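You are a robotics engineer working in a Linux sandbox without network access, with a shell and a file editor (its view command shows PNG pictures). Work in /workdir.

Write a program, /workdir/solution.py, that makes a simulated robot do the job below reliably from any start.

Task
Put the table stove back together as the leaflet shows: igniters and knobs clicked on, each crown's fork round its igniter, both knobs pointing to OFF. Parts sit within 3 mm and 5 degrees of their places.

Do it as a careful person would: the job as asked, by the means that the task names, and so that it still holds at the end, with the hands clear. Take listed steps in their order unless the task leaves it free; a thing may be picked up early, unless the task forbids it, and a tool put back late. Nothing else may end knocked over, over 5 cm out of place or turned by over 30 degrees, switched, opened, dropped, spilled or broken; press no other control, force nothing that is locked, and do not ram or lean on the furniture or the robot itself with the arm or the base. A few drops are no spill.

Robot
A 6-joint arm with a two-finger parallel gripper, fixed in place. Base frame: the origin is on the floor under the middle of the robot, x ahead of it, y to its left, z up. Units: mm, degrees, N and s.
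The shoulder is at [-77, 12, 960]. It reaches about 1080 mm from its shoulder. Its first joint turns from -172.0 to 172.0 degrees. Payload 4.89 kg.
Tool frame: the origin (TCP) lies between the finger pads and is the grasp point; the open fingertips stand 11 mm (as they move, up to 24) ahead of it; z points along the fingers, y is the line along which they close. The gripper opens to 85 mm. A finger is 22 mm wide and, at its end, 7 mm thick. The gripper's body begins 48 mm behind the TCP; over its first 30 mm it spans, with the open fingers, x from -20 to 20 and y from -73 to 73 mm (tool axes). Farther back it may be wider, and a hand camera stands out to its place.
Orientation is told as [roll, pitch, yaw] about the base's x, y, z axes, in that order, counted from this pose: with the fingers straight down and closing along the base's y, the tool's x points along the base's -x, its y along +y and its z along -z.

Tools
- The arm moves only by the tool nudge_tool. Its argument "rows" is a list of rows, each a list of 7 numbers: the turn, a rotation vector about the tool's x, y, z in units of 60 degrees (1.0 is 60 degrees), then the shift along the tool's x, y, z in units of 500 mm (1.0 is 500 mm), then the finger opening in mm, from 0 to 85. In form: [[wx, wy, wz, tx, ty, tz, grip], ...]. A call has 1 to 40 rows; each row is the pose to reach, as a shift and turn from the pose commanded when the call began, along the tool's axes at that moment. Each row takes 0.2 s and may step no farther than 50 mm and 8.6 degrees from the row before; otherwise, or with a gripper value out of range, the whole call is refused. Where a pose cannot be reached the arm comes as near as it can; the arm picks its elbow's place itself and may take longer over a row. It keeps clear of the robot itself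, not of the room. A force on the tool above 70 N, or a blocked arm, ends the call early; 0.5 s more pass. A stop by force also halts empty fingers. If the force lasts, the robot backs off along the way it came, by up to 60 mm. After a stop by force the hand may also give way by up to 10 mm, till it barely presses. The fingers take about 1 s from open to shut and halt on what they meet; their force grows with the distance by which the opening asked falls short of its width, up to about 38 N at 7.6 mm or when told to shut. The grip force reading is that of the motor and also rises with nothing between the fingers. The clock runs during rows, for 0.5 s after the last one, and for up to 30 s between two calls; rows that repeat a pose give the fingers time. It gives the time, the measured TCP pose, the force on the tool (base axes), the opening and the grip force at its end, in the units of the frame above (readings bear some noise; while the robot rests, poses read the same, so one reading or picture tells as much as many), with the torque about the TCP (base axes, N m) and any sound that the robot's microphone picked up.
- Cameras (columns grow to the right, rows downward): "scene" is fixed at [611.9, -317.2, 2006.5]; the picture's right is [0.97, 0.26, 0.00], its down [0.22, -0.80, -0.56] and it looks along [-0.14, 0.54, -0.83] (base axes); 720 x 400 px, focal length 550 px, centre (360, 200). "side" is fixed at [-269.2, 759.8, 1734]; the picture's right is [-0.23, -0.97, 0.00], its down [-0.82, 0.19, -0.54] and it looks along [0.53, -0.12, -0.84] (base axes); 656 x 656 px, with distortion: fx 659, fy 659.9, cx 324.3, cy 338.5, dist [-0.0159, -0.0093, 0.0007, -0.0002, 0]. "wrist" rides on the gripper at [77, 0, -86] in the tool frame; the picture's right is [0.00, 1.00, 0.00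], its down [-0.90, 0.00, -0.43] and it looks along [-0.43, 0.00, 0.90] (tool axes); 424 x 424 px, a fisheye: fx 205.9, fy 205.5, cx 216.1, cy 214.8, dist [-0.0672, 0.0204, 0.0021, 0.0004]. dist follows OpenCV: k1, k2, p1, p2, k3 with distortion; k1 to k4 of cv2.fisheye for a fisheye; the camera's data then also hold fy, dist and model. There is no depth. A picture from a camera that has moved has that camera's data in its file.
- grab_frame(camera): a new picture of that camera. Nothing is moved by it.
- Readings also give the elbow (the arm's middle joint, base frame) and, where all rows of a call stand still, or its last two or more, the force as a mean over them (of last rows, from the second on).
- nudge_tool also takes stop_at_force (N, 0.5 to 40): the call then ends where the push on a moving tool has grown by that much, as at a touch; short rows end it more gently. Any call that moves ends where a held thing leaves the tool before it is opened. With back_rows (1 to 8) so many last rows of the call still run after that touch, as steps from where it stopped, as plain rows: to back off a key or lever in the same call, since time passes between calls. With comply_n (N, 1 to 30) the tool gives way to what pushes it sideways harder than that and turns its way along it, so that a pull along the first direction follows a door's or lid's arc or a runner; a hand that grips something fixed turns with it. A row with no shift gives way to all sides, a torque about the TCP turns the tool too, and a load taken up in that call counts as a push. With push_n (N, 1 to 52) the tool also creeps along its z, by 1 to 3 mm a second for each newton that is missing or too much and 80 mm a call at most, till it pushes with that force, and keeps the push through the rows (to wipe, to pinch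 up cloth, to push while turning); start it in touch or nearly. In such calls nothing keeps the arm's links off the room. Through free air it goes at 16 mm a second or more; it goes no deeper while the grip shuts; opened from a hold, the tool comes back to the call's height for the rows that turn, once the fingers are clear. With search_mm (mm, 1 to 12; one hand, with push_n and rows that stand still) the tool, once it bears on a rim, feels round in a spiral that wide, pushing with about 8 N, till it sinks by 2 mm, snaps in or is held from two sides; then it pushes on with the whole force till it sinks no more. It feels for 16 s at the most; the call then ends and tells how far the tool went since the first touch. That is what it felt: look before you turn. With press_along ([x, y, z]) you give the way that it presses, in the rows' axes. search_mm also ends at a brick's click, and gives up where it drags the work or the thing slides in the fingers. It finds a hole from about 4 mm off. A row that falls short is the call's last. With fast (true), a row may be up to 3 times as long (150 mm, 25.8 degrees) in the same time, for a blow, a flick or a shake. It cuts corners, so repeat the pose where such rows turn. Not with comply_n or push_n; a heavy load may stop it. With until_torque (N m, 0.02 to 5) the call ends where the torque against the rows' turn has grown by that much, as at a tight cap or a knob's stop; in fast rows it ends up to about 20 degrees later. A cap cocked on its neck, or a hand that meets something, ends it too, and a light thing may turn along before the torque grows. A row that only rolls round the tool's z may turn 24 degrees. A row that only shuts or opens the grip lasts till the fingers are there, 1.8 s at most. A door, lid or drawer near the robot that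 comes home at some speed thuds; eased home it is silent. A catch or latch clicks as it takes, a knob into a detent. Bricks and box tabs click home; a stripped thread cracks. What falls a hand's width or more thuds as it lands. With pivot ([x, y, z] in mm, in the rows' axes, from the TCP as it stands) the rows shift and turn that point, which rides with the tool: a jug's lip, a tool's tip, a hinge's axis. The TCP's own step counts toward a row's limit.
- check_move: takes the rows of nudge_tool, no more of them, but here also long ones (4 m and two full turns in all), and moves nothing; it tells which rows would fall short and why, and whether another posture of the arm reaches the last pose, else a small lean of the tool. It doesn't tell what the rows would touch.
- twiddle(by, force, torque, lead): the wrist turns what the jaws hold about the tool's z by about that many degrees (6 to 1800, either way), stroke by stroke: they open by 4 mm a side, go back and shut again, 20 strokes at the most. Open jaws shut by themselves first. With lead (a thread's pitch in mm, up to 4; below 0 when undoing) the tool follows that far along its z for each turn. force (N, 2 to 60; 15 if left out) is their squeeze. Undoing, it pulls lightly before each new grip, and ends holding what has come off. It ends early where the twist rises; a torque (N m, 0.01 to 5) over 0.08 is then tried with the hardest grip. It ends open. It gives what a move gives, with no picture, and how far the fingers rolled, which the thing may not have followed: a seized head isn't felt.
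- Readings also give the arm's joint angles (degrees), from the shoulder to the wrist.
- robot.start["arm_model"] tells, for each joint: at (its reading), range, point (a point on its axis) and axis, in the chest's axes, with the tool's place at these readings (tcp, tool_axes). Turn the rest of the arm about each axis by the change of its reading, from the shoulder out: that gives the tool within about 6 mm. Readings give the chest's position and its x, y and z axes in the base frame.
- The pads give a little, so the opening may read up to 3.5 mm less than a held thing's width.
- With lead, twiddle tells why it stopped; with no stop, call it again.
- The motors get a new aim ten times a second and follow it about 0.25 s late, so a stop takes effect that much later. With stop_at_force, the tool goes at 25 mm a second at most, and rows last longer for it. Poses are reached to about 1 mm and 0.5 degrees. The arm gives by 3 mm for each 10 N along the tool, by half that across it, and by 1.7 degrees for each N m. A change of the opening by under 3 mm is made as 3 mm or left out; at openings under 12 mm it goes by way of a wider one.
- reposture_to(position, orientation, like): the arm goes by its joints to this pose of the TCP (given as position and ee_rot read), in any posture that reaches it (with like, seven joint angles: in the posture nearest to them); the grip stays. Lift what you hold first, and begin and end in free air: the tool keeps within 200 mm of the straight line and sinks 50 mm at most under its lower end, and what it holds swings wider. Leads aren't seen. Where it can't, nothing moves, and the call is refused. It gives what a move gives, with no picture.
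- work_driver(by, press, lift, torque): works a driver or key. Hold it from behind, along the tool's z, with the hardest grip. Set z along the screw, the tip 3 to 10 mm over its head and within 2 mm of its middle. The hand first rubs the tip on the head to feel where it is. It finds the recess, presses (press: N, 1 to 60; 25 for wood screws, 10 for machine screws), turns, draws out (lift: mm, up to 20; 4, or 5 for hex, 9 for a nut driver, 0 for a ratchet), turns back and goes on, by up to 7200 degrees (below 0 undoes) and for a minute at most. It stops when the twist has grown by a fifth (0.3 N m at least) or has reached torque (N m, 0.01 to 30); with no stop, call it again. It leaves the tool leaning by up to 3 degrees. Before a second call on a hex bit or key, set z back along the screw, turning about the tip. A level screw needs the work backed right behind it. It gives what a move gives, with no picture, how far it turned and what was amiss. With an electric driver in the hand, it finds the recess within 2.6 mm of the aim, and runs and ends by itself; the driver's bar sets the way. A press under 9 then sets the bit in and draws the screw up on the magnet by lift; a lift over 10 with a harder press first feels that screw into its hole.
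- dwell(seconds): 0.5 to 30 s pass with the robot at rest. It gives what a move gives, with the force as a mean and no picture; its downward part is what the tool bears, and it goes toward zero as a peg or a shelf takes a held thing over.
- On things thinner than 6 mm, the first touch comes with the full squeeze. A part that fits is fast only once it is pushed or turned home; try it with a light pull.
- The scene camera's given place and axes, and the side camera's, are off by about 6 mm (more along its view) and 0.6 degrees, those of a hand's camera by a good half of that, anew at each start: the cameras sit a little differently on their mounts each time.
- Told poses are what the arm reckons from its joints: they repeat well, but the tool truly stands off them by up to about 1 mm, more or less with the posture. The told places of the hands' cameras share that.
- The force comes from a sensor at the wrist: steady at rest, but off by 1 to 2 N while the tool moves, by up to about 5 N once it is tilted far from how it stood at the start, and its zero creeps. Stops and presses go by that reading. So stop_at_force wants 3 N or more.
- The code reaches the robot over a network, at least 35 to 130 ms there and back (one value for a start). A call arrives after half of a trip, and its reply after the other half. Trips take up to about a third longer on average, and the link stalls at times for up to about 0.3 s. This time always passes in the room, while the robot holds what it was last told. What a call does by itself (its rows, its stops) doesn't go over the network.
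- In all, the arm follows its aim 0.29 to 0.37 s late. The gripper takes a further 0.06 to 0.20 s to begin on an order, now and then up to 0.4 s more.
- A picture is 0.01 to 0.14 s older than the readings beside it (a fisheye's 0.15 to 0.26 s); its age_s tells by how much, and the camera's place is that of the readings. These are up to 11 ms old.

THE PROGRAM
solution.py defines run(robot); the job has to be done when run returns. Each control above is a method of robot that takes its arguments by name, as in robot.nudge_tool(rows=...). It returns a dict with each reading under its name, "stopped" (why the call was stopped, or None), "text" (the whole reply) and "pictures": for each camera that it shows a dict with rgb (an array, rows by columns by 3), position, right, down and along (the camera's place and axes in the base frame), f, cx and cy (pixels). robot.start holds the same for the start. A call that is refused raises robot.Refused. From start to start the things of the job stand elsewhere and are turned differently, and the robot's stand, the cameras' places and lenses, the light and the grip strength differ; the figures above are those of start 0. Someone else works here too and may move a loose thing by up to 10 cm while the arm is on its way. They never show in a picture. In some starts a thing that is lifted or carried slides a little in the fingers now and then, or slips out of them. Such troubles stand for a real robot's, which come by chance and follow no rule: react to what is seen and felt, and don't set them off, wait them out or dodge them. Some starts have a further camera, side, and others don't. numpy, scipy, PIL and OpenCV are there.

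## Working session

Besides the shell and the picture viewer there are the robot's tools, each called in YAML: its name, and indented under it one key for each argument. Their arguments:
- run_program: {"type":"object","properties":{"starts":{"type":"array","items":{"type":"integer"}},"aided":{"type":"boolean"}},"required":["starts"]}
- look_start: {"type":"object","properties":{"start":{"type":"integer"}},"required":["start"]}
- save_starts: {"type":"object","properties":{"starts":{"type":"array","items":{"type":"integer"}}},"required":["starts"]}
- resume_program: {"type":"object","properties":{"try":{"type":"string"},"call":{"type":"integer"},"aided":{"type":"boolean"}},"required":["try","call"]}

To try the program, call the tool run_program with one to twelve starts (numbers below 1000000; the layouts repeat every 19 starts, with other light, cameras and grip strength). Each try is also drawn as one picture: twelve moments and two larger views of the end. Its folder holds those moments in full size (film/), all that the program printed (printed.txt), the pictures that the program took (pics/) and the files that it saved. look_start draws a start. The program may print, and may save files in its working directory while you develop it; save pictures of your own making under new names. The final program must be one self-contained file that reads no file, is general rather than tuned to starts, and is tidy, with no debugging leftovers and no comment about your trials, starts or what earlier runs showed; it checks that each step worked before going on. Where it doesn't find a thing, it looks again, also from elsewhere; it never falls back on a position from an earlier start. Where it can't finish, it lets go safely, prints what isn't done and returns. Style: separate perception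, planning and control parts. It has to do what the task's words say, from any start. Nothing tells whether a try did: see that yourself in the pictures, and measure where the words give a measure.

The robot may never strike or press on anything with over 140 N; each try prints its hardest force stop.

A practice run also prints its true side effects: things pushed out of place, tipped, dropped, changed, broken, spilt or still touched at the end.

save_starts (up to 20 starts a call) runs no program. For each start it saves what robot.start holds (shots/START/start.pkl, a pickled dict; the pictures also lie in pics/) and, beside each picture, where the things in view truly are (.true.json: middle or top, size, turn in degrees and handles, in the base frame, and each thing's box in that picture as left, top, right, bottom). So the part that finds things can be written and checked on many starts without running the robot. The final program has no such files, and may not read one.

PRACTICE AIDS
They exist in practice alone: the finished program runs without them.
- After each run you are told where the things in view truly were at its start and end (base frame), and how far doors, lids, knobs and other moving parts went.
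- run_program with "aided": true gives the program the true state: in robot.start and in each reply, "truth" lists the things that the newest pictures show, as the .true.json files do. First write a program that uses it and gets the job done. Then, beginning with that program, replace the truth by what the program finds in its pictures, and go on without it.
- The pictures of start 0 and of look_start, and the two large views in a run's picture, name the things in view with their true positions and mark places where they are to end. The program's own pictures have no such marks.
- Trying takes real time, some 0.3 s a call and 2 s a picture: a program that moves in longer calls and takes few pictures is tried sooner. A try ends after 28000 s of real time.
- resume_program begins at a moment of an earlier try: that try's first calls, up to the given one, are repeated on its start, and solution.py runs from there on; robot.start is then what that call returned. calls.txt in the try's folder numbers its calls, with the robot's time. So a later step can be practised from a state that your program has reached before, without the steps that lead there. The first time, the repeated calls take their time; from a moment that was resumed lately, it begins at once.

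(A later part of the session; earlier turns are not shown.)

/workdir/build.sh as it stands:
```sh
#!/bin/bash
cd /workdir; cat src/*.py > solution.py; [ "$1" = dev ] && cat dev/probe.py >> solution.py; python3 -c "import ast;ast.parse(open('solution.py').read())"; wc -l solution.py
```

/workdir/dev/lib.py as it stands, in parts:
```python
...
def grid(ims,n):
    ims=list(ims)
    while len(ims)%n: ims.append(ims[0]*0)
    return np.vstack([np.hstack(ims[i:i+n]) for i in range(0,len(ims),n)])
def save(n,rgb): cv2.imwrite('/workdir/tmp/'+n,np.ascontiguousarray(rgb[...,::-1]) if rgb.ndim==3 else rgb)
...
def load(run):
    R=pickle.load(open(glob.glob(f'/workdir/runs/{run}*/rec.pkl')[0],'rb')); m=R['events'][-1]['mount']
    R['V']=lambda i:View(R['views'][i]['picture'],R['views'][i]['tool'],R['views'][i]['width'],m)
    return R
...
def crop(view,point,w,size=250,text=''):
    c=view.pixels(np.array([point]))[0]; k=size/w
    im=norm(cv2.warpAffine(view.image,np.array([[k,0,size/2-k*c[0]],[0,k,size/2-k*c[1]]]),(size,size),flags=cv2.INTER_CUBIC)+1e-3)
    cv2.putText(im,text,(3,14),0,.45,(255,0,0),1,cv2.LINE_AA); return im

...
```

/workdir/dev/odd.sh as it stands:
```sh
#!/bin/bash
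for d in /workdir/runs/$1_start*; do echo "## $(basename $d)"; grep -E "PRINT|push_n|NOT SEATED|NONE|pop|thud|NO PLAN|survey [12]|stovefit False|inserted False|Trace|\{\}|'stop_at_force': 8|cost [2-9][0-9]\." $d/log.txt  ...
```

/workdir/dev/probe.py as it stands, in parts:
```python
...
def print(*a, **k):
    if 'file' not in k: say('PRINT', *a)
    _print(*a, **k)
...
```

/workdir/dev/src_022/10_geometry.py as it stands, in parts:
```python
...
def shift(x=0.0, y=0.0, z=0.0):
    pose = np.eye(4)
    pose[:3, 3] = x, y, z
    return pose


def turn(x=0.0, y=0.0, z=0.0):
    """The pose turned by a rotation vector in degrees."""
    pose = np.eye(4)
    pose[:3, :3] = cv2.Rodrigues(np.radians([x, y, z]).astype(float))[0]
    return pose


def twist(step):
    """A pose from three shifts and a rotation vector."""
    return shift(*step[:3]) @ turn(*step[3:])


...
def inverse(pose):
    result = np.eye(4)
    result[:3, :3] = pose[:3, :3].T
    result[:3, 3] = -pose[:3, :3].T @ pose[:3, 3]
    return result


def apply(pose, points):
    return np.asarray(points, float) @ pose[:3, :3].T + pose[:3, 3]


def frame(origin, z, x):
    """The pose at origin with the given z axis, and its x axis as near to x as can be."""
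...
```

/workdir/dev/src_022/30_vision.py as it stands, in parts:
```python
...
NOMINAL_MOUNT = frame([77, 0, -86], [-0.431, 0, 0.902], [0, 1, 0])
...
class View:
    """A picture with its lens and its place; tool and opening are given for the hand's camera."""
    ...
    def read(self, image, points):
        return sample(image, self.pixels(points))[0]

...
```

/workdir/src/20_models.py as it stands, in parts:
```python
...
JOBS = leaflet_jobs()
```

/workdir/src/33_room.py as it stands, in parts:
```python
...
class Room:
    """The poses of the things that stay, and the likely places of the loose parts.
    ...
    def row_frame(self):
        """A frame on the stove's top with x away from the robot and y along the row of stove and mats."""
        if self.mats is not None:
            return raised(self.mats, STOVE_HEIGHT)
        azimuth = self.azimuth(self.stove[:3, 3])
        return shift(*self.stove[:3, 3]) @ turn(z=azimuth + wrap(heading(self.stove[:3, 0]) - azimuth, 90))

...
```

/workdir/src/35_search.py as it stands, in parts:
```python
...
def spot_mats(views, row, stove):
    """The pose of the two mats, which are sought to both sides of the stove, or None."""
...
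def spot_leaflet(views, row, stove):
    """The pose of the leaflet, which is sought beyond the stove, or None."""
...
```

run_program:
  starts: [129,130,131,132,133,134,135,136,137,138,139]
  aided: true

```text
start 129: the program ran to its end; ended at 1046 s after 451 calls; force stops 0; side effects: none; picture: runs/030_start129/film.png
truly, at the start (base frame, mm): table stove middle [558.0, 160.0, 778.0], turned -90.0 degrees; drip ring middle [483.0, 570.0, 754.0], turned -90.0 degrees; mixer tube middle [489.0, 403.0, 761.0], turned 101.0 degrees; large burner crown middle [570.0, 430.0, 758.0], turned -90.0 degrees; large burner cap middle [740.0, 369.0, 752.0], turned -76.0 degrees; pan support middle [713.0, 557.0, 777.0], turned 175.0 degrees; drip ring middle [483.0, -250.0, 754.0], turned -90.0 degrees; mixer tube middle [498.0, -110.0, 761.0], turned -90.0 degrees; small burner crown middle [567.0, -110.0, 758.0], turned -90.0 degrees; small burner cap middle [693.0, -114.0, 756.0], turned 125.0 degrees; pan support middle [711.0, -267.0, 777.0], turned 101.0 degrees; igniter middle [648.0, 411.0, 753.0], turned 27.0 degrees; stove knob middle [396.0, 440.0, 760.0], turned -45.0 degrees; igniter middle [639.0, -105.0, 762.0], turned -90.0 degrees; stove knob middle [388.0, -67.0, 758.0], turned 35.0 degrees; blue drying board middle [573.0, -200.0, 748.0], turned -90.0 degrees
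truly, at the end (base frame, mm): table stove middle [558.0, 160.0, 778.0], turned -90.0 degrees; drip ring middle [592.0, 60.0, 806.0], turned -154.0 degrees; mixer tube middle [593.0, 60.0, 818.0], turned 7.0 degrees; large burner crown middle [586.0, 260.0, 827.0], turned -91.0 degrees; large burner cap middle [592.0, 260.0, 840.0], turned -104.0 degrees; pan support middle [593.0, 60.0, 829.0], turned -180.0 degrees; drip ring middle [592.0, 260.0, 806.0], turned -30.0 degrees; mixer tube middle [592.0, 260.0, 818.0], turned -38.0 degrees; small burner crown middle [584.0, 60.0, 827.0], turned -90.0 degrees; small burner cap middle [593.0, 60.0, 840.0], turned 125.0 degrees; pan support middle [593.0, 259.0, 829.0], turned 90.0 degrees; igniter middle [557.0, 60.0, 819.0], turned 158.0 degrees; stove knob middle [470.0, 60.0, 814.0], turned -90.0 degrees; igniter middle [557.0, 260.0, 819.0], turned -75.0 degrees; stove knob middle [470.0, 260.0, 814.0], turned -90.0 degrees; blue drying board middle [573.0, -200.0, 748.0], turned -90.0 degrees
The stove is assembled.

start 130: the program ran to its end; ended at 1168 s after 509 calls; force stops 0; side effects: none; picture: runs/030_start130/film.png
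truly, at the start (base frame, mm): table stove middle [387.0, 614.0, 778.0], turned -45.0 degrees; drip ring middle [45.0, 851.0, 754.0], turned -45.0 degrees; mixer tube middle [154.0, 762.0, 761.0], turned -45.0 degrees; large burner crown middle [205.0, 813.0, 758.0], turned -45.0 degrees; large burner cap middle [324.0, 908.0, 756.0], turned -66.0 degrees; pan support middle [167.0, 973.0, 777.0], turned -45.0 degrees; drip ring middle [587.0, 255.0, 754.0], turned -139.0 degrees; mixer tube middle [536.0, 380.0, 761.0], turned -45.0 degrees; small burner crown middle [618.0, 416.0, 758.0], turned 127.0 degrees; small burner cap middle [682.0, 527.0, 756.0], turned -45.0 degrees; pan support middle [844.0, 418.0, 774.0], turned -73.0 degrees; igniter middle [226.0, 888.0, 753.0], turned -32.0 degrees; stove knob middle [94.0, 704.0, 761.0], turned 32.0 degrees; igniter middle [711.0, 470.0, 753.0], turned 19.0 degrees; stove knob middle [562.0, 455.0, 761.0], turned -39.0 degrees; blue drying board middle [653.0, 370.0, 748.0], turned -45.0 degrees
truly, at the end (base frame, mm): table stove middle [387.0, 614.0, 778.0], turned -45.0 degrees; drip ring middle [483.0, 568.0, 806.0], turned -75.0 degrees; mixer tube middle [341.0, 709.0, 818.0], turned -45.0 degrees; large burner crown middle [337.0, 705.0, 827.0], turned -45.0 degrees; large burner cap middle [341.0, 709.0, 840.0], turned -95.0 degrees; pan support middle [483.0, 569.0, 829.0], turned -45.0 degrees; drip ring middle [342.0, 709.0, 806.0], turned -91.0 degrees; mixer tube middle [483.0, 568.0, 818.0], turned -29.0 degrees; small burner crown middle [476.0, 562.0, 827.0], turned -45.0 degrees; small burner cap middle [483.0, 568.0, 840.0], turned -30.0 degrees; pan support middle [342.0, 709.0, 829.0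], turned -45.0 degrees; igniter middle [457.0, 542.0, 819.0], turned -125.0 degrees; stove knob middle [255.0, 622.0, 814.0], turned -45.0 degrees; igniter middle [316.0, 684.0, 819.0], turned -149.0 degrees; stove knob middle [396.0, 481.0, 814.0], turned -44.0 degrees; blue drying board middle [653.0, 370.0, 748.0], turned -45.0 degrees
small burner's drip ring: the drip ring is no longer where it was seen
The stove is assembled.

start 131: the program ran to its end; ended at 1202 s after 528 calls; force stops 0; side effects: none; picture: runs/030_start131/film.png
truly, at the start (base frame, mm): table stove middle [423.0, 508.0, 778.0], turned -45.0 degrees; drip ring middle [80.0, 745.0, 754.0], turned -45.0 degrees; mixer tube middle [157.0, 683.0, 761.0], turned 10.0 degrees; large burner crown middle [240.0, 707.0, 758.0], turned -45.0 degrees; large burner cap middle [336.0, 803.0, 756.0], turned -45.0 degrees; pan support middle [236.0, 901.0, 777.0], turned 146.0 degrees; drip ring middle [660.0, 165.0, 754.0], turned -45.0 degrees; mixer tube middle [571.0, 274.0, 761.0], turned -45.0 degrees; small burner crown middle [620.0, 323.0, 758.0], turned -45.0 degrees; small burner cap middle [680.0, 414.0, 756.0], turned -83.0 degrees; pan support middle [827.0, 330.0, 777.0], turned 65.0 degrees; igniter middle [309.0, 741.0, 753.0], turned 61.0 degrees; stove knob middle [141.0, 615.0, 761.0], turned -80.0 degrees; igniter middle [686.0, 299.0, 753.0], turned -173.0 degrees; stove knob middle [552.0, 222.0, 761.0], turned -171.0 degrees
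truly, at the end (base frame, mm): table stove middle [423.0, 508.0, 778.0], turned -45.0 degrees; drip ring middle [518.0, 462.0, 806.0], turned -90.0 degrees; mixer tube middle [518.0, 462.0, 818.0], turned -83.0 degrees; large burner crown middle [372.0, 599.0, 827.0], turned -46.0 degrees; large burner cap middle [376.0, 603.0, 840.0], turned -45.0 degrees; pan support middle [519.0, 462.0, 829.0], turned 135.0 degrees; drip ring middle [377.0, 603.0, 806.0], turned 0.0 degrees; mixer tube middle [377.0, 603.0, 818.0], turned 8.0 degrees; small burner crown middle [511.0, 455.0, 827.0], turned -46.0 degrees; small burner cap middle [518.0, 462.0, 840.0], turned -57.0 degrees; pan support middle [377.0, 603.0, 829.0], turned 135.0 degrees; igniter middle [493.0, 436.0, 819.0], turned -163.0 degrees; stove knob middle [290.0, 516.0, 814.0], turned -45.0 degrees; igniter middle [351.0, 578.0, 819.0], turned -148.0 degrees; stove knob middle [431.0, 375.0, 814.0], turned -45.0 degrees; blue drying board middle [688.0, 264.0, 748.0], turned -45.0 degrees
small burner's cap: the small cap is no longer where it was seen
The stove is assembled.

start 132: the program ran to its end; ended at 1137 s after 492 calls; force stops 0; side effects: none; picture: runs/030_start132/film.png
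truly, at the start (base frame, mm): table stove middle [494.0, 578.0, 778.0], turned -45.0 degrees; drip ring middle [162.0, 805.0, 754.0], turned 126.0 degrees; mixer tube middle [260.0, 727.0, 761.0], turned -45.0 degrees; large burner crown middle [311.0, 778.0, 758.0], turned -45.0 degrees; large burner cap middle [407.0, 873.0, 756.0], turned -45.0 degrees; pan support middle [273.0, 938.0, 777.0], turned -45.0 degrees; drip ring middle [730.0, 235.0, 754.0], turned -45.0 degrees; mixer tube middle [624.0, 342.0, 761.0], turned 91.0 degrees; small burner crown middle [691.0, 394.0, 758.0], turned -45.0 degrees; small burner cap middle [766.0, 552.0, 752.0], turned 160.0 degrees; pan support middle [922.0, 372.0, 776.0], turned -176.0 degrees; igniter middle [343.0, 847.0, 753.0], turned 73.0 degrees; stove knob middle [223.0, 687.0, 761.0], turned -23.0 degrees; igniter middle [787.0, 420.0, 753.0], turned 0.0 degrees; stove knob middle [604.0, 269.0, 761.0], turned -152.0 degrees
truly, at the end (base frame, mm): table stove middle [494.0, 578.0, 778.0], turned -45.0 degrees; drip ring middle [590.0, 533.0, 806.0], turned 85.0 degrees; mixer tube middle [448.0, 674.0, 818.0], turned -30.0 degrees; large burner crown middle [443.0, 670.0, 827.0], turned -45.0 degrees; large burner cap middle [448.0, 674.0, 840.0], turned -60.0 degrees; pan support middle [589.0, 533.0, 829.0], turned -45.0 degrees; drip ring middle [448.0, 674.0, 806.0], turned 3.0 degrees; mixer tube middle [589.0, 533.0, 818.0], turned -179.0 degrees; small burner crown middle [582.0, 526.0, 827.0], turned -46.0 degrees; small burner cap middle [588.0, 532.0, 840.0], turned -157.0 degrees; pan support middle [447.0, 674.0, 829.0], turned -135.0 degrees; igniter middle [563.0, 507.0, 819.0], turned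 -149.0 degrees; stove knob middle [361.0, 587.0, 814.0], turned -45.0 degrees; igniter middle [422.0, 648.0, 820.0], turned -97.0 degrees; stove knob middle [502.0, 445.0, 814.0], turned -45.0 degrees; blue drying board middle [759.0, 334.0, 748.0], turned -45.0 degrees
The stove is assembled.

start 133: the program ran to its end; ended at 1086 s after 490 calls; force stops 0; side effects: none; picture: runs/030_start133/film.png
truly, at the start (base frame, mm): table stove middle [317.0, 543.0, 778.0], turned -45.0 degrees; drip ring middle [-26.0, 780.0, 754.0], turned -45.0 degrees; mixer tube middle [106.0, 676.0, 761.0], turned 9.0 degrees; large burner crown middle [134.0, 742.0, 758.0], turned -45.0 degrees; large burner cap middle [230.0, 838.0, 756.0], turned -45.0 degrees; pan support middle [96.0, 902.0, 777.0], turned -45.0 degrees; drip ring middle [578.0, 191.0, 754.0], turned -128.0 degrees; mixer tube middle [465.0, 310.0, 761.0], turned -45.0 degrees; small burner crown middle [514.0, 359.0, 758.0], turned -45.0 degrees; small burner cap middle [644.0, 410.0, 756.0], turned 135.0 degrees; pan support middle [741.0, 309.0, 776.0], turned -56.0 degrees; igniter middle [151.0, 822.0, 753.0], turned 41.0 degrees; stove knob middle [12.0, 637.0, 761.0], turned 21.0 degrees; igniter middle [562.0, 438.0, 753.0], turned -52.0 degrees; stove knob middle [345.0, 286.0, 753.0], turned -41.0 degrees; grey drying board middle [73.0, 808.0, 748.0], turned -45.0 degrees
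truly, at the end (base frame, mm): table stove middle [317.0, 543.0, 778.0], turned -45.0 degrees; drip ring middle [412.0, 497.0, 806.0], turned -75.0 degrees; mixer tube middle [271.0, 638.0, 818.0], turned -66.0 degrees; large burner crown middle [266.0, 634.0, 827.0], turned -46.0 degrees; large burner cap middle [271.0, 639.0, 840.0], turned -45.0 degrees; pan support middle [412.0, 497.0, 829.0], turned -45.0 degrees; drip ring middle [271.0, 639.0, 806.0], turned -64.0 degrees; mixer tube middle [412.0, 497.0, 818.0], turned -22.0 degrees; small burner crown middle [406.0, 491.0, 827.0], turned -45.0 degrees; small burner cap middle [412.0, 498.0, 840.0], turned 149.0 degrees; pan support middle [271.0, 638.0, 829.0], turned -45.0 degrees; igniter middle [387.0, 472.0, 819.0], turned -122.0 degrees; stove knob middle [184.0, 552.0, 814.0], turned -45.0 degrees; igniter middle [245.0, 613.0, 820.0], turned -127.0 degrees; stove knob middle [325.0, 410.0, 814.0], turned -45.0 degrees; blue drying board middle [582.0, 299.0, 748.0], turned -45.0 degrees
The stove is assembled.

start 134: the program ran to its end; ended at 1066 s after 455 calls; force stops 0; side effects: none; picture: runs/030_start134/film.png
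truly, at the start (base frame, mm): table stove middle [317.0, 543.0, 778.0], turned -45.0 degrees; drip ring middle [-26.0, 780.0, 754.0], turned -45.0 degrees; mixer tube middle [83.0, 692.0, 761.0], turned -45.0 degrees; large burner crown middle [134.0, 742.0, 758.0], turned -45.0 degrees; large burner cap middle [248.0, 835.0, 756.0], turned -78.0 degrees; pan support middle [96.0, 902.0, 777.0], turned -45.0 degrees; drip ring middle [554.0, 167.0, 754.0], turned 132.0 degrees; mixer tube middle [465.0, 310.0, 761.0], turned -45.0 degrees; small burner crown middle [514.0, 359.0, 758.0], turned -45.0 degrees; small burner cap middle [585.0, 518.0, 749.0], turned 97.0 degrees; pan support middle [741.0, 394.0, 776.0], turned -42.0 degrees; igniter middle [204.0, 773.0, 753.0], turned -1.0 degrees; stove knob middle [25.0, 602.0, 759.0], turned 149.0 degrees; igniter middle [561.0, 413.0, 762.0], turned -45.0 degrees; stove knob middle [449.0, 247.0, 761.0], turned -69.0 degrees; grey drying board middle [73.0, 808.0, 748.0], turned -45.0 degrees
truly, at the end (base frame, mm): table stove middle [317.0, 543.0, 778.0], turned -45.0 degrees; drip ring middle [412.0, 497.0, 806.0], turned -75.0 degrees; mixer tube middle [412.0, 497.0, 818.0], turned -74.0 degrees; large burner crown middle [267.0, 634.0, 827.0], turned -45.0 degrees; large burner cap middle [270.0, 639.0, 840.0], turned -79.0 degrees; pan support middle [270.0, 637.0, 829.0], turned -45.0 degrees; drip ring middle [271.0, 638.0, 806.0], turned -170.0 degrees; mixer tube middle [271.0, 638.0, 818.0], turned 14.0 degrees; small burner crown middle [406.0, 491.0, 827.0], turned -45.0 degrees; small burner cap middle [411.0, 497.0, 840.0], turned 112.0 degrees; pan support middle [412.0, 497.0, 829.0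], turned -45.0 degrees; igniter middle [386.0, 471.0, 819.0], turned -105.0 degrees; stove knob middle [184.0, 551.0, 814.0], turned -45.0 degrees; igniter middle [245.0, 613.0, 819.0], turned -32.0 degrees; stove knob middle [325.0, 410.0, 814.0], turned -45.0 degrees; blue drying board middle [582.0, 299.0, 748.0], turned -45.0 degrees
The stove is assembled.

start 135: the program ran to its end; ended at 1129 s after 505 calls; force stops 0; side effects: none; picture: runs/030_start135/film.png
truly, at the start (base frame, mm): table stove middle [423.0, 437.0, 778.0], turned -45.0 degrees; drip ring middle [80.0, 674.0, 754.0], turned -45.0 degrees; mixer tube middle [189.0, 586.0, 761.0], turned -45.0 degrees; large burner crown middle [240.0, 636.0, 758.0], turned -45.0 degrees; large burner cap middle [336.0, 732.0, 756.0], turned -45.0 degrees; pan support middle [202.0, 796.0, 777.0], turned -45.0 degrees; drip ring middle [629.0, 80.0, 754.0], turned -146.0 degrees; mixer tube middle [559.0, 221.0, 761.0], turned -146.0 degrees; small burner crown middle [620.0, 253.0, 758.0], turned -45.0 degrees; small burner cap middle [722.0, 301.0, 756.0], turned -131.0 degrees; pan support middle [868.0, 265.0, 775.0], turned -46.0 degrees; igniter middle [214.0, 552.0, 753.0], turned -14.0 degrees; stove knob middle [141.0, 544.0, 761.0], turned -80.0 degrees; igniter middle [679.0, 412.0, 745.0], turned 93.0 degrees; stove knob middle [671.0, 213.0, 761.0], turned -1.0 degrees; blue drying board middle [688.0, 193.0, 748.0], turned -45.0 degrees
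truly, at the end (base frame, mm): table stove middle [423.0, 437.0, 778.0], turned -45.0 degrees; drip ring middle [519.0, 391.0, 806.0], turned -90.0 degrees; mixer tube middle [377.0, 533.0, 818.0], turned -135.0 degrees; large burner crown middle [372.0, 529.0, 827.0], turned -45.0 degrees; large burner cap middle [377.0, 533.0, 840.0], turned -60.0 degrees; pan support middle [518.0, 391.0, 829.0], turned -45.0 degrees; drip ring middle [377.0, 533.0, 806.0], turned -85.0 degrees; mixer tube middle [518.0, 391.0, 818.0], turned -101.0 degrees; small burner crown middle [512.0, 385.0, 827.0], turned -45.0 degrees; small burner cap middle [518.0, 392.0, 840.0], turned -116.0 degrees; pan support middle [377.0, 533.0, 829.0], turned -45.0 degrees; igniter middle [351.0, 507.0, 819.0], turned -143.0 degrees; stove knob middle [431.0, 304.0, 814.0], turned -45.0 degrees; igniter middle [493.0, 365.0, 819.0], turned -127.0 degrees; stove knob middle [290.0, 445.0, 814.0], turned -45.0 degrees; blue drying board middle [688.0, 193.0, 748.0], turned -45.0 degrees
small burner's mixer tube: the mixer tube has slipped out of the fingers
small burner's pan support: the pan support has slipped out of the fingers
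The stove is assembled.

start 136: the program ran to its end; ended at 1164 s after 504 calls; force stops 0; side effects: none; picture: runs/030_start136/film.png
truly, at the start (base frame, mm): table stove middle [458.0, 543.0, 778.0], turned -45.0 degrees; drip ring middle [115.0, 780.0, 754.0], turned -45.0 degrees; mixer tube middle [225.0, 692.0, 761.0], turned -45.0 degrees; large burner crown middle [286.0, 751.0, 758.0], turned -118.0 degrees; large burner cap middle [371.0, 838.0, 756.0], turned -45.0 degrees; pan support middle [264.0, 932.0, 777.0], turned 41.0 degrees; drip ring middle [695.0, 200.0, 754.0], turned -45.0 degrees; mixer tube middle [607.0, 310.0, 761.0], turned -45.0 degrees; small burner crown middle [655.0, 359.0, 758.0], turned -45.0 degrees; small burner cap middle [769.0, 482.0, 756.0], turned -70.0 degrees; pan support middle [858.0, 336.0, 777.0], turned 144.0 degrees; igniter middle [213.0, 738.0, 753.0], turned -55.0 degrees; stove knob middle [162.0, 663.0, 761.0], turned -88.0 degrees; igniter middle [742.0, 411.0, 753.0], turned 97.0 degrees; stove knob middle [551.0, 246.0, 761.0], turned -175.0 degrees
truly, at the end (base frame, mm): table stove middle [458.0, 543.0, 778.0], turned -45.0 degrees; drip ring middle [554.0, 497.0, 806.0], turned -90.0 degrees; mixer tube middle [553.0, 497.0, 818.0], turned -83.0 degrees; large burner crown middle [408.0, 635.0, 827.0], turned -45.0 degrees; large burner cap middle [411.0, 639.0, 840.0], turned -75.0 degrees; pan support middle [554.0, 498.0, 829.0], turned 45.0 degrees; drip ring middle [412.0, 639.0, 806.0], turned -1.0 degrees; mixer tube middle [412.0, 639.0, 818.0], turned -7.0 degrees; small burner crown middle [547.0, 491.0, 827.0], turned -45.0 degrees; small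 burner cap middle [553.0, 497.0, 840.0], turned -69.0 degrees; pan support middle [413.0, 639.0, 829.0], turned 135.0 degrees; igniter middle [528.0, 472.0, 819.0], turned -147.0 degrees; stove knob middle [325.0, 552.0, 814.0], turned -45.0 degrees; igniter middle [387.0, 613.0, 819.0], turned -141.0 degrees; stove knob middle [467.0, 410.0, 814.0], turned -45.0 degrees; blue drying board middle [723.0, 299.0, 748.0], turned -45.0 degrees
small burner's cap: the small cap has slipped out of the fingers
The stove is assembled.

start 137: the program ran to its end; ended at 1231 s after 518 calls; force stops 0; side effects: none; picture: runs/030_start137/film.png
truly, at the start (base frame, mm): table stove middle [529.0, 543.0, 778.0], turned -45.0 degrees; drip ring middle [186.0, 780.0, 754.0], turned -45.0 degrees; mixer tube middle [258.0, 842.0, 761.0], turned 75.0 degrees; large burner crown middle [359.0, 736.0, 758.0], turned -140.0 degrees; large burner cap middle [414.0, 811.0, 756.0], turned -139.0 degrees; pan support middle [370.0, 962.0, 777.0], turned 134.0 degrees; drip ring middle [766.0, 200.0, 754.0], turned -45.0 degrees; mixer tube middle [564.0, 286.0, 753.0], turned -40.0 degrees; small burner crown middle [701.0, 312.0, 758.0], turned 111.0 degrees; small burner cap middle [809.0, 441.0, 756.0], turned -139.0 degrees; pan support middle [956.0, 321.0, 776.0], turned 116.0 degrees; igniter middle [501.0, 815.0, 750.0], turned -11.0 degrees; stove knob middle [239.0, 602.0, 759.0], turned -116.0 degrees; igniter middle [840.0, 480.0, 753.0], turned -25.0 degrees; stove knob middle [631.0, 232.0, 761.0], turned 74.0 degrees; blue drying board middle [794.0, 299.0, 748.0], turned -45.0 degrees
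truly, at the end (base frame, mm): table stove middle [529.0, 543.0, 778.0], turned -45.0 degrees; drip ring middle [624.0, 497.0, 806.0], turned -74.0 degrees; mixer tube middle [624.0, 497.0, 818.0], turned 31.0 degrees; large burner crown middle [478.0, 635.0, 827.0], turned -45.0 degrees; large burner cap middle [483.0, 638.0, 840.0], turned 176.0 degrees; pan support middle [624.0, 497.0, 829.0], turned 135.0 degrees; drip ring middle [483.0, 638.0, 806.0], turned -15.0 degrees; mixer tube middle [483.0, 639.0, 818.0], turned -10.0 degrees; small burner crown middle [618.0, 491.0, 827.0], turned -44.0 degrees; small burner cap middle [624.0, 498.0, 840.0], turned -124.0 degrees; pan support middle [484.0, 639.0, 829.0], turned 135.0 degrees; igniter middle [599.0, 472.0, 819.0], turned -108.0 degrees; stove knob middle [396.0, 552.0, 814.0], turned -45.0 degrees; igniter middle [457.0, 613.0, 819.0], turned -141.0 degrees; stove knob middle [537.0, 410.0, 814.0], turned -45.0 degrees; blue drying board middle [794.0, 299.0, 748.0], turned -45.0 degrees
The stove is assembled.

start 138: the program ran to its end; ended at 1108 s after 490 calls; force stops 0; side effects: none; picture: runs/030_start138/film.png
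truly, at the start (base frame, mm): table stove middle [458.0, 614.0, 778.0], turned -45.0 degrees; drip ring middle [115.0, 851.0, 754.0], turned -45.0 degrees; mixer tube middle [225.0, 762.0, 761.0], turned -45.0 degrees; large burner crown middle [291.0, 831.0, 758.0], turned -9.0 degrees; large burner cap middle [390.0, 938.0, 756.0], turned 64.0 degrees; pan support middle [238.0, 973.0, 777.0], turned -45.0 degrees; drip ring middle [702.0, 235.0, 754.0], turned 88.0 degrees; mixer tube middle [605.0, 390.0, 761.0], turned 149.0 degrees; small burner crown middle [655.0, 429.0, 758.0], turned -45.0 degrees; small burner cap middle [753.0, 527.0, 756.0], turned -45.0 degrees; pan support middle [895.0, 411.0, 775.0], turned -144.0 degrees; igniter middle [207.0, 816.0, 753.0], turned 98.0 degrees; stove knob middle [177.0, 721.0, 761.0], turned -80.0 degrees; igniter middle [682.0, 500.0, 753.0], turned 67.0 degrees; stove knob middle [492.0, 340.0, 758.0], turned -133.0 degrees; blue drying board middle [723.0, 370.0, 748.0], turned -45.0 degrees
truly, at the end (base frame, mm): table stove middle [458.0, 614.0, 778.0], turned -45.0 degrees; drip ring middle [554.0, 569.0, 806.0], turned -90.0 degrees; mixer tube middle [554.0, 568.0, 818.0], turned -68.0 degrees; large burner crown middle [408.0, 705.0, 827.0], turned -46.0 degrees; large burner cap middle [413.0, 710.0, 840.0], turned 49.0 degrees; pan support middle [554.0, 568.0, 829.0], turned -45.0 degrees; drip ring middle [412.0, 709.0, 806.0], turned 131.0 degrees; mixer tube middle [412.0, 709.0, 818.0], turned -83.0 degrees; small burner crown middle [548.0, 562.0, 827.0], turned -45.0 degrees; small burner cap middle [554.0, 568.0, 840.0], turned -30.0 degrees; pan support middle [412.0, 709.0, 829.0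], turned -135.0 degrees; igniter middle [387.0, 684.0, 819.0], turned -143.0 degrees; stove knob middle [325.0, 622.0, 814.0], turned -45.0 degrees; igniter middle [528.0, 542.0, 819.0], turned -129.0 degrees; stove knob middle [467.0, 481.0, 814.0], turned -45.0 degrees; blue drying board middle [723.0, 370.0, 748.0], turned -45.0 degrees
The stove is assembled.

start 139: the simulator could not run this start; take another
```

```bash
cd /workdir && dev/odd.sh 030 200 | grep -v "push_n': 10, 'search_mm': 4} \[ *-\?\(99\|100\|101\)\.[0-9]* *-8" ; for s in 132 133; do grep -E "heard" runs/030_start$s/log.txt | cut -c1-170; python3 - <<EOF
import pickle
r=pickle.load(open('runs/030_start$s/rec.pkl','rb'))
last=None
for v in r['views']:
    z=sorted((t['centre'][2],t['tilt']) for t in v['truth'] if t['name']=='igniter' and t['centre'][2]>815)
    if len(z)==2 and z!=last: print(v['call'],z); last=z
EOF
done; ls runs/030_start139 2>&1
```

```text
## 030_start129
[166 t390]    call {'push_n': 10, 'search_mm': 4} [156.7  -3.1  27.2] F [5.4, 2.8, 7.5] w 6.1 the tool went since the first touch: [-4.7, 1.4, -0.7]
[391 t906]    call {'push_n': 10, 'search_mm': 4} [-100.5  -92.    45.2] F [1.3, -0.9, 4.1] w 12.2 the tool went since the first touch: [-2.9, 0.5, -10.0] | stopped in row 2: it sank and bears again, 
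## 030_start130
[204 t454] PRINT small burner's drip ring: the drip ring is no longer where it was seen
## 030_start131
[102 t210] examine [26, 27] hint 0.45 NONE [ 545.4 -159.   -50.6] 4s
[108 t226] examine [28, 29, 30] hint 0.45 NONE [ 545.4 -159.   -50.6] 5s
[187 t390]    call {'push_n': 28, 'search_mm': 3} [101.5  -2.1  42.6] F [-0.5, 0.6, 0.9] w 10.8 the tool went since the first touch: [-0.1, -2.1, -1.3] | heard: snap | stopped in row 2: it sank and be
[372 t863] PRINT small burner's cap: the small cap is no longer where it was seen
## 030_start132
[188 t410]    call {'push_n': 10, 'search_mm': 4} [-31.   38.   32.7] F [0.0, 0.0, 0.8] w 2.9 the tool went since the first touch: [0.8, -3.5, 0.7] | stopped in row 2: it sank and bears again, or is h
## 030_start133
## 030_start134
[47 t101]    call {'push_n': 28, 'search_mm': 3} [-99.8  -1.5  43.9] F [-0.6, -0.1, 1.1] w 10.8 the tool went since the first touch: [-0.4, -0.4, -7.3] | heard: snap | stopped in row 2: it sank and be
## 030_start135
[254 t570]    call {} [248.8 -55.1  98.3] F [-0.5, -0.2, 0.2] w 0.0 stopped in row 4: the held thing left the tool; the commanded pose is now the measured one
[254 t572] PRINT small burner's mixer tube: the mixer tube has slipped out of the fingers
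[406 t902]    call {} [-411.   145.7  146.2] F [-0.1, -0.1, 0.3] w 0.0 stopped in row 5: the held thing left the tool; the commanded pose is now the measured one
[406 t903] PRINT small burner's pan support: the pan support has slipped out of the fingers
## 030_start136
[189 t414]    call {'push_n': 10, 'search_mm': 4} [-166.6   17.4   28.2] F [9.0, -5.2, 7.9] w 5.4 the tool went since the first touch: [-2.1, 0.8, -0.9]
[354 t822]    call {} [263.1 178.3  94.1] F [-0.1, 0.8, -0.2] w 34.0 stopped in row 5: the held thing left the tool; the commanded pose is now the measured one
[354 t824] PRINT small burner's cap: the small cap has slipped out of the fingers
## 030_start137
[231 t534]    call {'push_n': 10, 'search_mm': 4} [159.2   1.8  28.1] F [1.4, 1.2, 0.9] w 6.0 the tool went since the first touch: [0.2, -0.7, -0.1] | stopped in row 2: it sank and bears again, or is 
[430 t997]    call {'push_n': 10, 'search_mm': 4} [100.7 -17.2  65.9] F [-1.8, 0.7, 4.1] w 6.0 the tool went since the first touch: [-1.0, -1.3, -1.5]
## 030_start138
[261 t582]    call {'push_n': 10, 'search_mm': 4} [100.5  31.5  43.9] F [1.5, 0.8, 1.6] w 22.5 the tool went since the first touch: [-0.1, -1.0, -9.9] | stopped in row 2: it sank and bears again, or i
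## 030_start139
[218 t524]    call {'push_n': 10, 'search_mm': 4} [31.4 34.2 32.3] F [2.4, -1.1, -0.6] w 2.9 the tool went since the first touch: [-1.6, 1.0, -0.2] | stopped in row 2: it sank and bears again, or is h
[313 t774]    call {} [222.1 -13.9  88.2] F [0.6, -1.0, 0.3] w 0.0 stopped in row 5: the held thing left the tool; the commanded pose is now the measured one
[313 t776] PRINT small burner's crown: the small crown has slipped out of the fingers
[329 t865] PRINT small burner's crown: the small crown is no longer where it was seen
[448 t1543] survey 1 23 mats True leaflet True
[504 t1970] PRINT small burner's crown: the fingers have not closed on the small crown
[92 t202]    call {'stop_at_force': 24} [-99.8  -2.5  44.5] F [0.3, -0.8, 2.8] w 10.8 heard: snap | stopped in row 11: F
[163 t345]    call {'stop_at_force': 24} [100.3  -0.5  43.2] F [-0.5, -0.4, 3.4] w 10.8 heard: snap | stopped in row 11: F
[433 t1004]    call {'stop_at_force': 24} [-100.3  -86.6   38.9] F [-1.2, -3.9, 0.5] w 12.1 heard: snap | stopped in row 8: F
[460 t1076]    call {'stop_at_force': 24} [100.4 -87.3  38.5] F [1.8, -0.1, 0.9] w 12.1 heard: snap | stopped in row 8: F
160 [(820.0, 0), (834.0, 1)]
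167 [(820.0, 0), (820.0, 0)]
193 [(819.0, 0), (820.0, 0)]
[90 t187]    call {'stop_at_force': 24} [-100.3   -1.4   39.1] F [-0.1, 0.0, 1.2] w 10.8 heard: snap | stopped in row 15: F
[163 t336]    call {'stop_at_force': 24} [100.2   0.   37.6] F [0.6, 0.2, 0.4] w 10.8 heard: snap | stopped in row 14: F
[428 t950]    call {'stop_at_force': 24} [-100.   -87.8   38.6] F [-0.8, -1.2, 1.7] w 12.1 heard: snap | stopped in row 8: F
[458 t1026]    call {'stop_at_force': 24} [100.6 -86.8  38.9] F [-3.1, -1.5, 1.5] w 12.1 heard: snap | stopped in row 9: F
160 [(820.0, 0), (834.0, 1)]
167 [(819.0, 0), (820.0, 0)]
192 [(820.0, 0), (820.0, 0)]
217 [(819.0, 0), (820.0, 0)]
log.txt
pics
printed.txt
solution.py
```

```bash
cd /workdir && sed -n '/small burner.s crown/,$p' runs/030_start139/log.txt | cut -c1-220; ls -la --time-style=full-iso runs/030_start139 runs/030_start138 | cut -c30-; ls --time-style=full-iso -lt runs/030_start139/pics | head -4 | cut -c30-; free -m; ps aux --sort=-rss | head -5 | cut -c1-200
```

```text
[296 t714] ===== small burner's crown
[302 t724] examine [70, 71] hint 0.65 small crown at [257.9 -20.3 -42.1] tilt 0 score 0.60 ERR [-0.4 -0.1 -0.6] truetilt 0 dyaw 0.2 26s
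[302 t724] plan seats=True cost 3.3 graspcost 0.3 open 62 lean 8 posture [525.9 158.7] took 0.7
[311 t772] picked 44.3
[313 t774]    call {} [222.1 -13.9  88.2] F [0.6, -1.0, 0.3] w 0.0 stopped in row 5: the held thing left the tool; the commanded pose is now the measured one
[313 t776] PRINT small burner's crown: the small crown has slipped out of the fingers
[320 t785] examine [73, 74] hint 0.90 small crown at [226.6  30.3 -35.1] tilt 90 score 0.45 ERR [ 0.2 -0.2 -2.5] truetilt 90 dyaw 179.8 axisdot -0.2 76s
[325 t823] examine [75, 76] hint 0.45 small crown at [384.   50.6 -13.4] tilt 94 score 0.38 ERR [125.8 -97.1  19.2] truetilt 90 dyaw 29.5 axisdot 32.0 136s
[325 t823] plan seats=False cost 6.7 graspcost 0.0 open 58 lean 35 posture [ 481.  -148.1] took 0.8
[329 t865] PRINT small burner's crown: the small crown is no longer where it was seen
[338 t890] examine [78, 79] hint 0.43 small crown at [375.6  81.5 -15.4] tilt 74 score 0.33 ERR [141.7 -69.3  17.2] truetilt 90 dyaw -87.0 axisdot -144.9 92s
[344 t932] examine [80, 81] hint 0.33 small crown at [503.3  65.4 -17.1] tilt 113 score 0.28 ERR [ 220.6 -171.    15.4] truetilt 90 dyaw -43.5 axisdot 259.2 101s
[348 t968] examine [82, 83] hint 0.38 small crown at [476.9  46.1 -33.8] tilt 90 score 0.25 ERR [ 188.3 -165.9   -1.3] truetilt 90 dyaw 29.1 axisdot 32.7 128s
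[352 t1005] examine [84, 85] hint 0.25 small crown at [473.3  47.5 -21.4] tilt 90 score 0.23 ERR [ 186.8 -162.4   11.2] truetilt 90 dyaw 29.6 axisdot -31.9 142s
[357 t1046] examine [86, 87] hint 0.31 small crown at [-165.2 -125.9   23.8] tilt 90 score 0.21 ERR [-387.3  166.5   56.4] truetilt 90 dyaw 33.5 axisdot 155.0 100s
[362 t1084] examine [88, 89] hint 0.21 small crown at [-100.7    9.6   61.8] tilt 78 score 0.34 ERR [-245.9  216.7   94.5] truetilt 90 dyaw 32.7 axisdot -29.6 105s
[372 t1128] survey 0 23 mats True leaflet True
[379 t1159] examine [95, 96] hint 0.44 small crown at [376.9  81.9 -18.8] tilt 74 score 0.33 ERR [143.  -69.9  13.7] truetilt 90 dyaw -121.3 axisdot -145.3 106s
[385 t1201] examine [97, 98] hint 0.33 small crown at [406.6  51.5 -22.9] tilt 90 score 0.19 ERR [ 142.4 -112.4    9.6] truetilt 90 dyaw 26.4 axisdot -41.7 73s
[391 t1244] examine [99, 100] hint 0.40 small crown at [-386.4  218.2  -27.2] tilt 62 score 0.20 ERR [-300.4  566.2    5.5] truetilt 90 dyaw 30.5 axisdot -182.9 64s
[397 t1288] examine [101, 102] hint 0.38 small crown at [486.3  46.8 -22.7] tilt 90 score 0.23 ERR [ 195.5 -172.     9.9] truetilt 90 dyaw -150.7 axisdot -33.4 129s
[402 t1328] examine [103, 104] hint 0.38 small crown at [92.9 34.2 36.3] tilt 90 score 0.40 ERR [-91.6  97.1  68.9] truetilt 90 dyaw 40.1 axisdot 20.3 101s
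[406 t1365] examine [105, 106] hint 0.40 small crown at [-80.8  22.7  66.7] tilt 62 score 0.25 ERR [-222.5  211.8   99.3] truetilt 90 dyaw 87.6 axisdot 208.2 104s
[410 t1403] examine [107, 108] hint 0.38 small crown at [477.5  46.5 -31.5] tilt 90 score 0.23 ERR [ 189.1 -166.1    1. ] truetilt 90 dyaw -151.0 axisdot -33.1 125s
[414 t1439] examine [109, 110] hint 0.23 small crown at [471.9  47.6 -10.6] tilt 90 score 0.23 ERR [ 185.9 -161.4   22. ] truetilt 90 dyaw -150.3 axisdot -31.4 122s
[418 t1477] examine [111, 112] hint 0.31 small crown at [101.3  34.9  28.6] tilt 37 score 0.22 ERR [-85.2  91.7  61.2] truetilt 90 dyaw 90.2 152s
[448 t1543] survey 1 23 mats True leaflet True
[456 t1580] examine [127, 128] hint 0.41 small crown at [376.9  80.9 -19.8] tilt 74 score 0.32 ERR [142.2 -70.6  12.7] truetilt 90 dyaw -95.7 axisdot -145.1 101s
[462 t1622] examine [129, 130] hint 0.32 small crown at [482.2  58.5 -30.3] tilt 129 score 0.20 ERR [ 200.8 -160.9    2.2] truetilt 90 dyaw -53.8 axisdot 195.2 103s
[466 t1658] examine [131, 132] hint 0.36 small crown at [442.3  66.  -12.5] tilt 90 score 0.23 ERR [ 178.  -127.4   20. ] truetilt 90 dyaw -60.4 axisdot 213.5 136s
[470 t1695] examine [133, 134] hint 0.23 small crown at [511.3  63.4 -19.7] tilt 98 score 0.22 ERR [ 224.9 -178.    12.9] truetilt 90 dyaw -55.1 axisdot 281.6 131s
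[475 t1738] examine [135, 136] hint 0.36 small crown at [-386.6  218.1  -27.1] tilt 63 score 0.21 ERR [-300.7  566.2    5.6] truetilt 90 dyaw 30.5 axisdot -181.2 86s
[479 t1774] examine [137, 138] hint 0.36 small crown at [-506.    74.1  -24.7] tilt 127 score 0.28 ERR [-486.9  548.9    8. ] truetilt 90 dyaw 122.1 axisdot 591.1 78s
[483 t1811] examine [139, 140] hint 0.28 small crown at [-489.4   86.6  -35.4] tilt 99 score 0.21 ERR [-466.3  545.9   -2.7] truetilt 90 dyaw -42.9 axisdot -707.6 105s
[488 t1851] examine [141, 142] hint 0.35 small crown at [110.5  37.4  26.9] tilt 0 score 0.17 ERR [-76.9  87.   59.5] truetilt 90 dyaw 118.3 71s
[492 t1888] examine [143, 144] hint 0.35 small crown at [-88.7  -4.4  40.8] tilt 90 score 0.20 ERR [-247.3  198.3   73.5] truetilt 90 dyaw 28.0 axisdot -62.2 90s
[496 t1925] examine [145, 146] hint 0.20 small crown at [98.9 29.9 35.5] tilt 35 score 0.32 ERR [-90.4  89.8  68.1] truetilt 90 dyaw 172.5 94s
[496 t1925] plan seats=False cost 0.7 graspcost 0.0 open 58 lean 0 posture [569.2  -4.3] took 0.4
[504 t1970] PRINT small burner's crown: the fingers have not closed on the small crown
[509 t1979] examine [148, 149] hint 0.34 small crown at [96.3 38.8 32.1] tilt 36 score 0.35 ERR [-85.9  98.   64.7] truetilt 90 dyaw -144.2 98s
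[513 t2016] examine [150, 151] hint 0.35 small crown at [-75.8  19.8  66. ] tilt 55 score 0.25 ERR [-221.1  206.2   98.6] truetilt 90 dyaw 81.0 axisdot 176.6 129s
[523 t2059] survey 0 23 mats True leaflet True
[531 t2088] examine [157, 158] hint 0.43 small crown at [401.  124.   -3.4] tilt 85 score 0.28 ERR [189.8 -57.2  29.2] truetilt 90 dyaw -156.3 axisdot -103.8 91s
[537 t2130] examine [159, 160] hint 0.28 small crown at [505.9 124.8  -6.2] tilt 107 score 0.23 ERR [ 264.5 -130.8   26.4] truetilt 90 dyaw -70.9 axisdot 267.6 93s
[543 t2176] examine [161, 162] hint 0.39 small crown at [-478.8  115.   -18.9] tilt 110 score 0.26 ERR [-438.7  558.6   13.8] truetilt 90 dyaw -58.5 axisdot 666.1 112s


  4096 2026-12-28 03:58:02.058741696 +0000 .
  4096 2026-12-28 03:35:21.562691971 +0000 ..
 11162 1970-01-01 00:00:00.000000000 +0000 calls.txt
  4096 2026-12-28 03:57:59.698741610 +0000 film
399375 1970-01-01 00:00:00.000000000 +0000 film.png
 14102 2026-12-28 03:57:34.034740672 +0000 log.txt
 12288 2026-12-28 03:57:33.808311043 +0000 pics
    24 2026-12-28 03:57:34.034740672 +0000 printed.txt
303310 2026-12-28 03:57:34.722740697 +0000 rec.pkl
107749 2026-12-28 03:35:09.461008823 +0000 solution.py



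4096 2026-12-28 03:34:56.334691049 +0000 .
4096 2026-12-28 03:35:21.562691971 +0000 ..
6864 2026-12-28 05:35:27.030955325 +0000 .link
4058 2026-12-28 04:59:14.770875931 +0000 log.txt
6384 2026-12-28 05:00:04.745634400 +0000 pics
 207 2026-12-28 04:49:23.580194747 +0000 printed.txt
7749 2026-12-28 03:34:55.057157821 +0000 solution.py

95 1970-01-01 00:00:00.000000000 +0000 000_scene.json
98 1970-01-01 00:00:00.000000000 +0000 000_scene.png
75 1970-01-01 00:00:00.000000000 +0000 000_side.json
               total        used        free      shared  buff/cache   available
Mem:            3984         352        3565          13         302        3632
Swap:              0           0           0
USER       PID %CPU %MEM    VSZ   RSS TTY      STAT START   TIME COMMAND
root         1  0.5  0.3  67232 14248 ?        S<Ll Dec27   4:00 /process_api --firecracker-init --addr 0.0.0.0:2024 --max-ws-buffer-size 32768 --block-local-connections --log-vsock-port 5002 --contro
agent     9207  0.0  0.1   7112  4236 ?        R    05:36   0:00 ps aux --sort=-rss
agent      445  0.0  0.0   6120  3612 ?        Ss   Dec27   0:00 bash /dev/fd/3
```

```bash
cd /workdir && head -3 runs/030_start139/log.txt | cut -c1-200; ls runs/030_start139/pics | sed -n '150,164p' | tr '\n' ' '; ls runs/030_start139/pics | wc -l; cat runs/030_start139/pics/$(ls runs/030_start139/pics | grep wrist.json | sed -n 75p); echo; cat dev/lib.py; cat dev/mk_resume.py
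```

```text
[18 t34] stove [422.5 507.9 799.4   0.    0.  -44.9] mount [-1.7 -0.  -7.7 -0.3 -0.5  0.1]
[28 t48] survey 0 28 mats True leaflet True
[28 t48] ===== large burner's igniter
347_wrist.png 353_wrist.json 353_wrist.png 362_wrist.json 362_wrist.png 366_wrist.json 366_wrist.png 370_wrist.json 370_wrist.png 372_wrist.json 372_wrist.png 377_wrist.json 377_wrist.png 381_wrist.json 381_wrist.png 336
{"position": [627.3, 289.6, 954.9], "right": [-0.6604, -0.7509, 0.0038], "down": [-0.6757, 0.5966, 0.4331], "along": [-0.3275, 0.2834, -0.9014], "f": 205.9, "cx": 216.1, "cy": 214.8, "fy": 205.5, "dist": [-0.0672, 0.0204, 0.0021, 0.0004], "model": "fisheye", "age_s": 0.172}
import glob, json, pickle, sys, time, os, re
for f in sorted(glob.glob('/workdir/src/*.py')): exec(compile(open(f).read(),f,'exec'))
np.set_printoptions(precision=2,suppress=True,linewidth=220)
def grid(ims,n):
    ims=list(ims)
    while len(ims)%n: ims.append(ims[0]*0)
    return np.vstack([np.hstack(ims[i:i+n]) for i in range(0,len(ims),n)])
def save(n,rgb): cv2.imwrite('/workdir/tmp/'+n,np.ascontiguousarray(rgb[...,::-1]) if rgb.ndim==3 else rgb)
def norm(f,g=.75): return (np.clip(f/np.percentile(f,99.5),0,1)**g*255).astype(np.uint8).copy()
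def recs(s): return pickle.load(open(glob.glob(f'/workdir/runs/*_start{s}/recs.pkl')[0],'rb'))
def rview(r,mount=NOMINAL_MOUNT):
    p=r['pictures']['wrist']; T=frame(p['position'],p['along'],p['right'])@inverse(NOMINAL_MOUNT)
    w=85
    if isinstance(r['tag'],tuple): t=r['tag'][1]; w=min(85,int(min(t['size'][:2])+16)) if t['size'][0]<100 else 36
    return View(p,T,w,mount)
def overlay(view,model,pose,size=300,w=None,covers=(),text=''):
    e=visible_edges(model,pose,view,covers); uv=view.pixels(apply(pose,e.points)); al=view.pixels(apply(pose,model.hull))
    c=(al.min(0)+al.max(0))/2; w=w or max(np.ptp(al,axis=0))+20; k=size/w
    M=np.array([[k,0,size/2-k*c[0]],[0,k,size/2-k*c[1]]]); im=norm(cv2.warpAffine(view.image,M,(size,size),flags=cv2.INTER_CUBIC)+1e-3)
    for p in uv: cv2.circle(im,tuple(np.round((M[:,:2]@p+M[:,2])*16).astype(int)),13,(255,0,0),-1,cv2.LINE_AA,4)
    cv2.putText(im,text,(3,14),0,.45,(255,255,0),1,cv2.LINE_AA)
    return im
def truth_stove(R):
    st=[t for t in R[0]['truth'] if t['name']=='table stove'][0]; return shift(*st['centre'][:2],800)@turn(z=st['yaw'])
ALL=[IGNITER,RING,TUBE,SUPPORT,KNOB]+CROWNS+CAPS; BY={m.name:m for m in ALL}
def load(run):
    R=pickle.load(open(glob.glob(f'/workdir/runs/{run}*/rec.pkl')[0],'rb')); m=R['events'][-1]['mount']
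    R['V']=lambda i:View(R['views'][i]['picture'],R['views'][i]['tool'],R['views'][i]['width'],m)
    return R
def sg(t): return t and Sighting(BY[t[0]],t[1],t[2])
def crop(view,point,w,size=250,text=''):
    c=view.pixels(np.array([point]))[0]; k=size/w
    im=norm(cv2.warpAffine(view.image,np.array([[k,0,size/2-k*c[0]],[0,k,size/2-k*c[1]]]),(size,size),flags=cv2.INTER_CUBIC)+1e-3)
    cv2.putText(im,text,(3,14),0,.45,(255,0,0),1,cv2.LINE_AA); return im

def room_at(e):
    room=Room(np.array([60,0,960.])); room.stove=e['stove']; room.mats=e.get('mats'); room.leaflet=e.get('leaflet'); room.upset=e.get('upset',False)
    room.loose=[sg(x) for x in e.get('others',[])]; room.fitted=[j for j in JOBS if j.name in e['jobs']] if 'jobs' in e else JOBS[:e['fitted']]
    return room
exec(open('lib.py').read())
R=load(sys.argv[1]); e=[e for e in R['events'] if e['call']<=int(sys.argv[2])][-1]
os.system('cd /workdir; ./build.sh dev')
open('/workdir/solution.py','a').write(f'''
def _assemble(self):
    room=self.room
    room.stove=np.array({e['stove'].tolist()}); room.mats=np.array({e['mats'].tolist()}); room.leaflet=np.array({e['leaflet'].tolist()}); self.arm.mount=np.array({e['mount'].tolist()})
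    room.loose=[Sighting(next(j.model for j in JOBS if j.model.name==n),np.array(p),s) for n,p,s in {[(n,p.tolist(),float(s)) for n,p,s in e['others']]}]
    self.arm.opening=round(self.arm.width)
    {sys.argv[3]}
Assembler.assemble=_assemble
''')
```

```bash
cd /workdir/dev && cat > v1.py <<'EOF'
exec(open('lib.py').read())
import resource
D='/workdir/runs/030_start139/pics/'
F=sorted(glob.glob(D+'*_wrist.json'))[1:]
MOUNT=NOMINAL_MOUNT@twist([-1.7,0,-7.7,-0.3,-0.5,0.1])
def V(i,w=85):
    p=json.load(open(F[i])); p['rgb']=cv2.imread(F[i][:-4]+'png')[...,::-1]
    return View(p,frame(p['position'],p['along'],p['right'])@inverse(NOMINAL_MOUNT),w,MOUNT)
room=Room(np.array([-77,12,960.])); room.stove=shift(422.5,507.9,799.4)@turn(z=-44.9)
vs=[V(i) for i in range(7,12)]
room.mats=spot_mats(vs,room.row_frame(),room.stove); room.leaflet=spot_leaflet(vs,room.row_frame(),room.stove)
room.fitted=JOBS[:7]; room.upset=True
P=apply(room.stove,[226.6,30.3,-33])
if __name__=='__main__':
    ims=[crop(V(i),P,200,300,str(i)) for i in (73,74,75,76,92,93,94,114,115,116,124,125)]
    save('v1.png',grid(ims,4))
EOF
python3 v1.py
```

```text
(no output)
```

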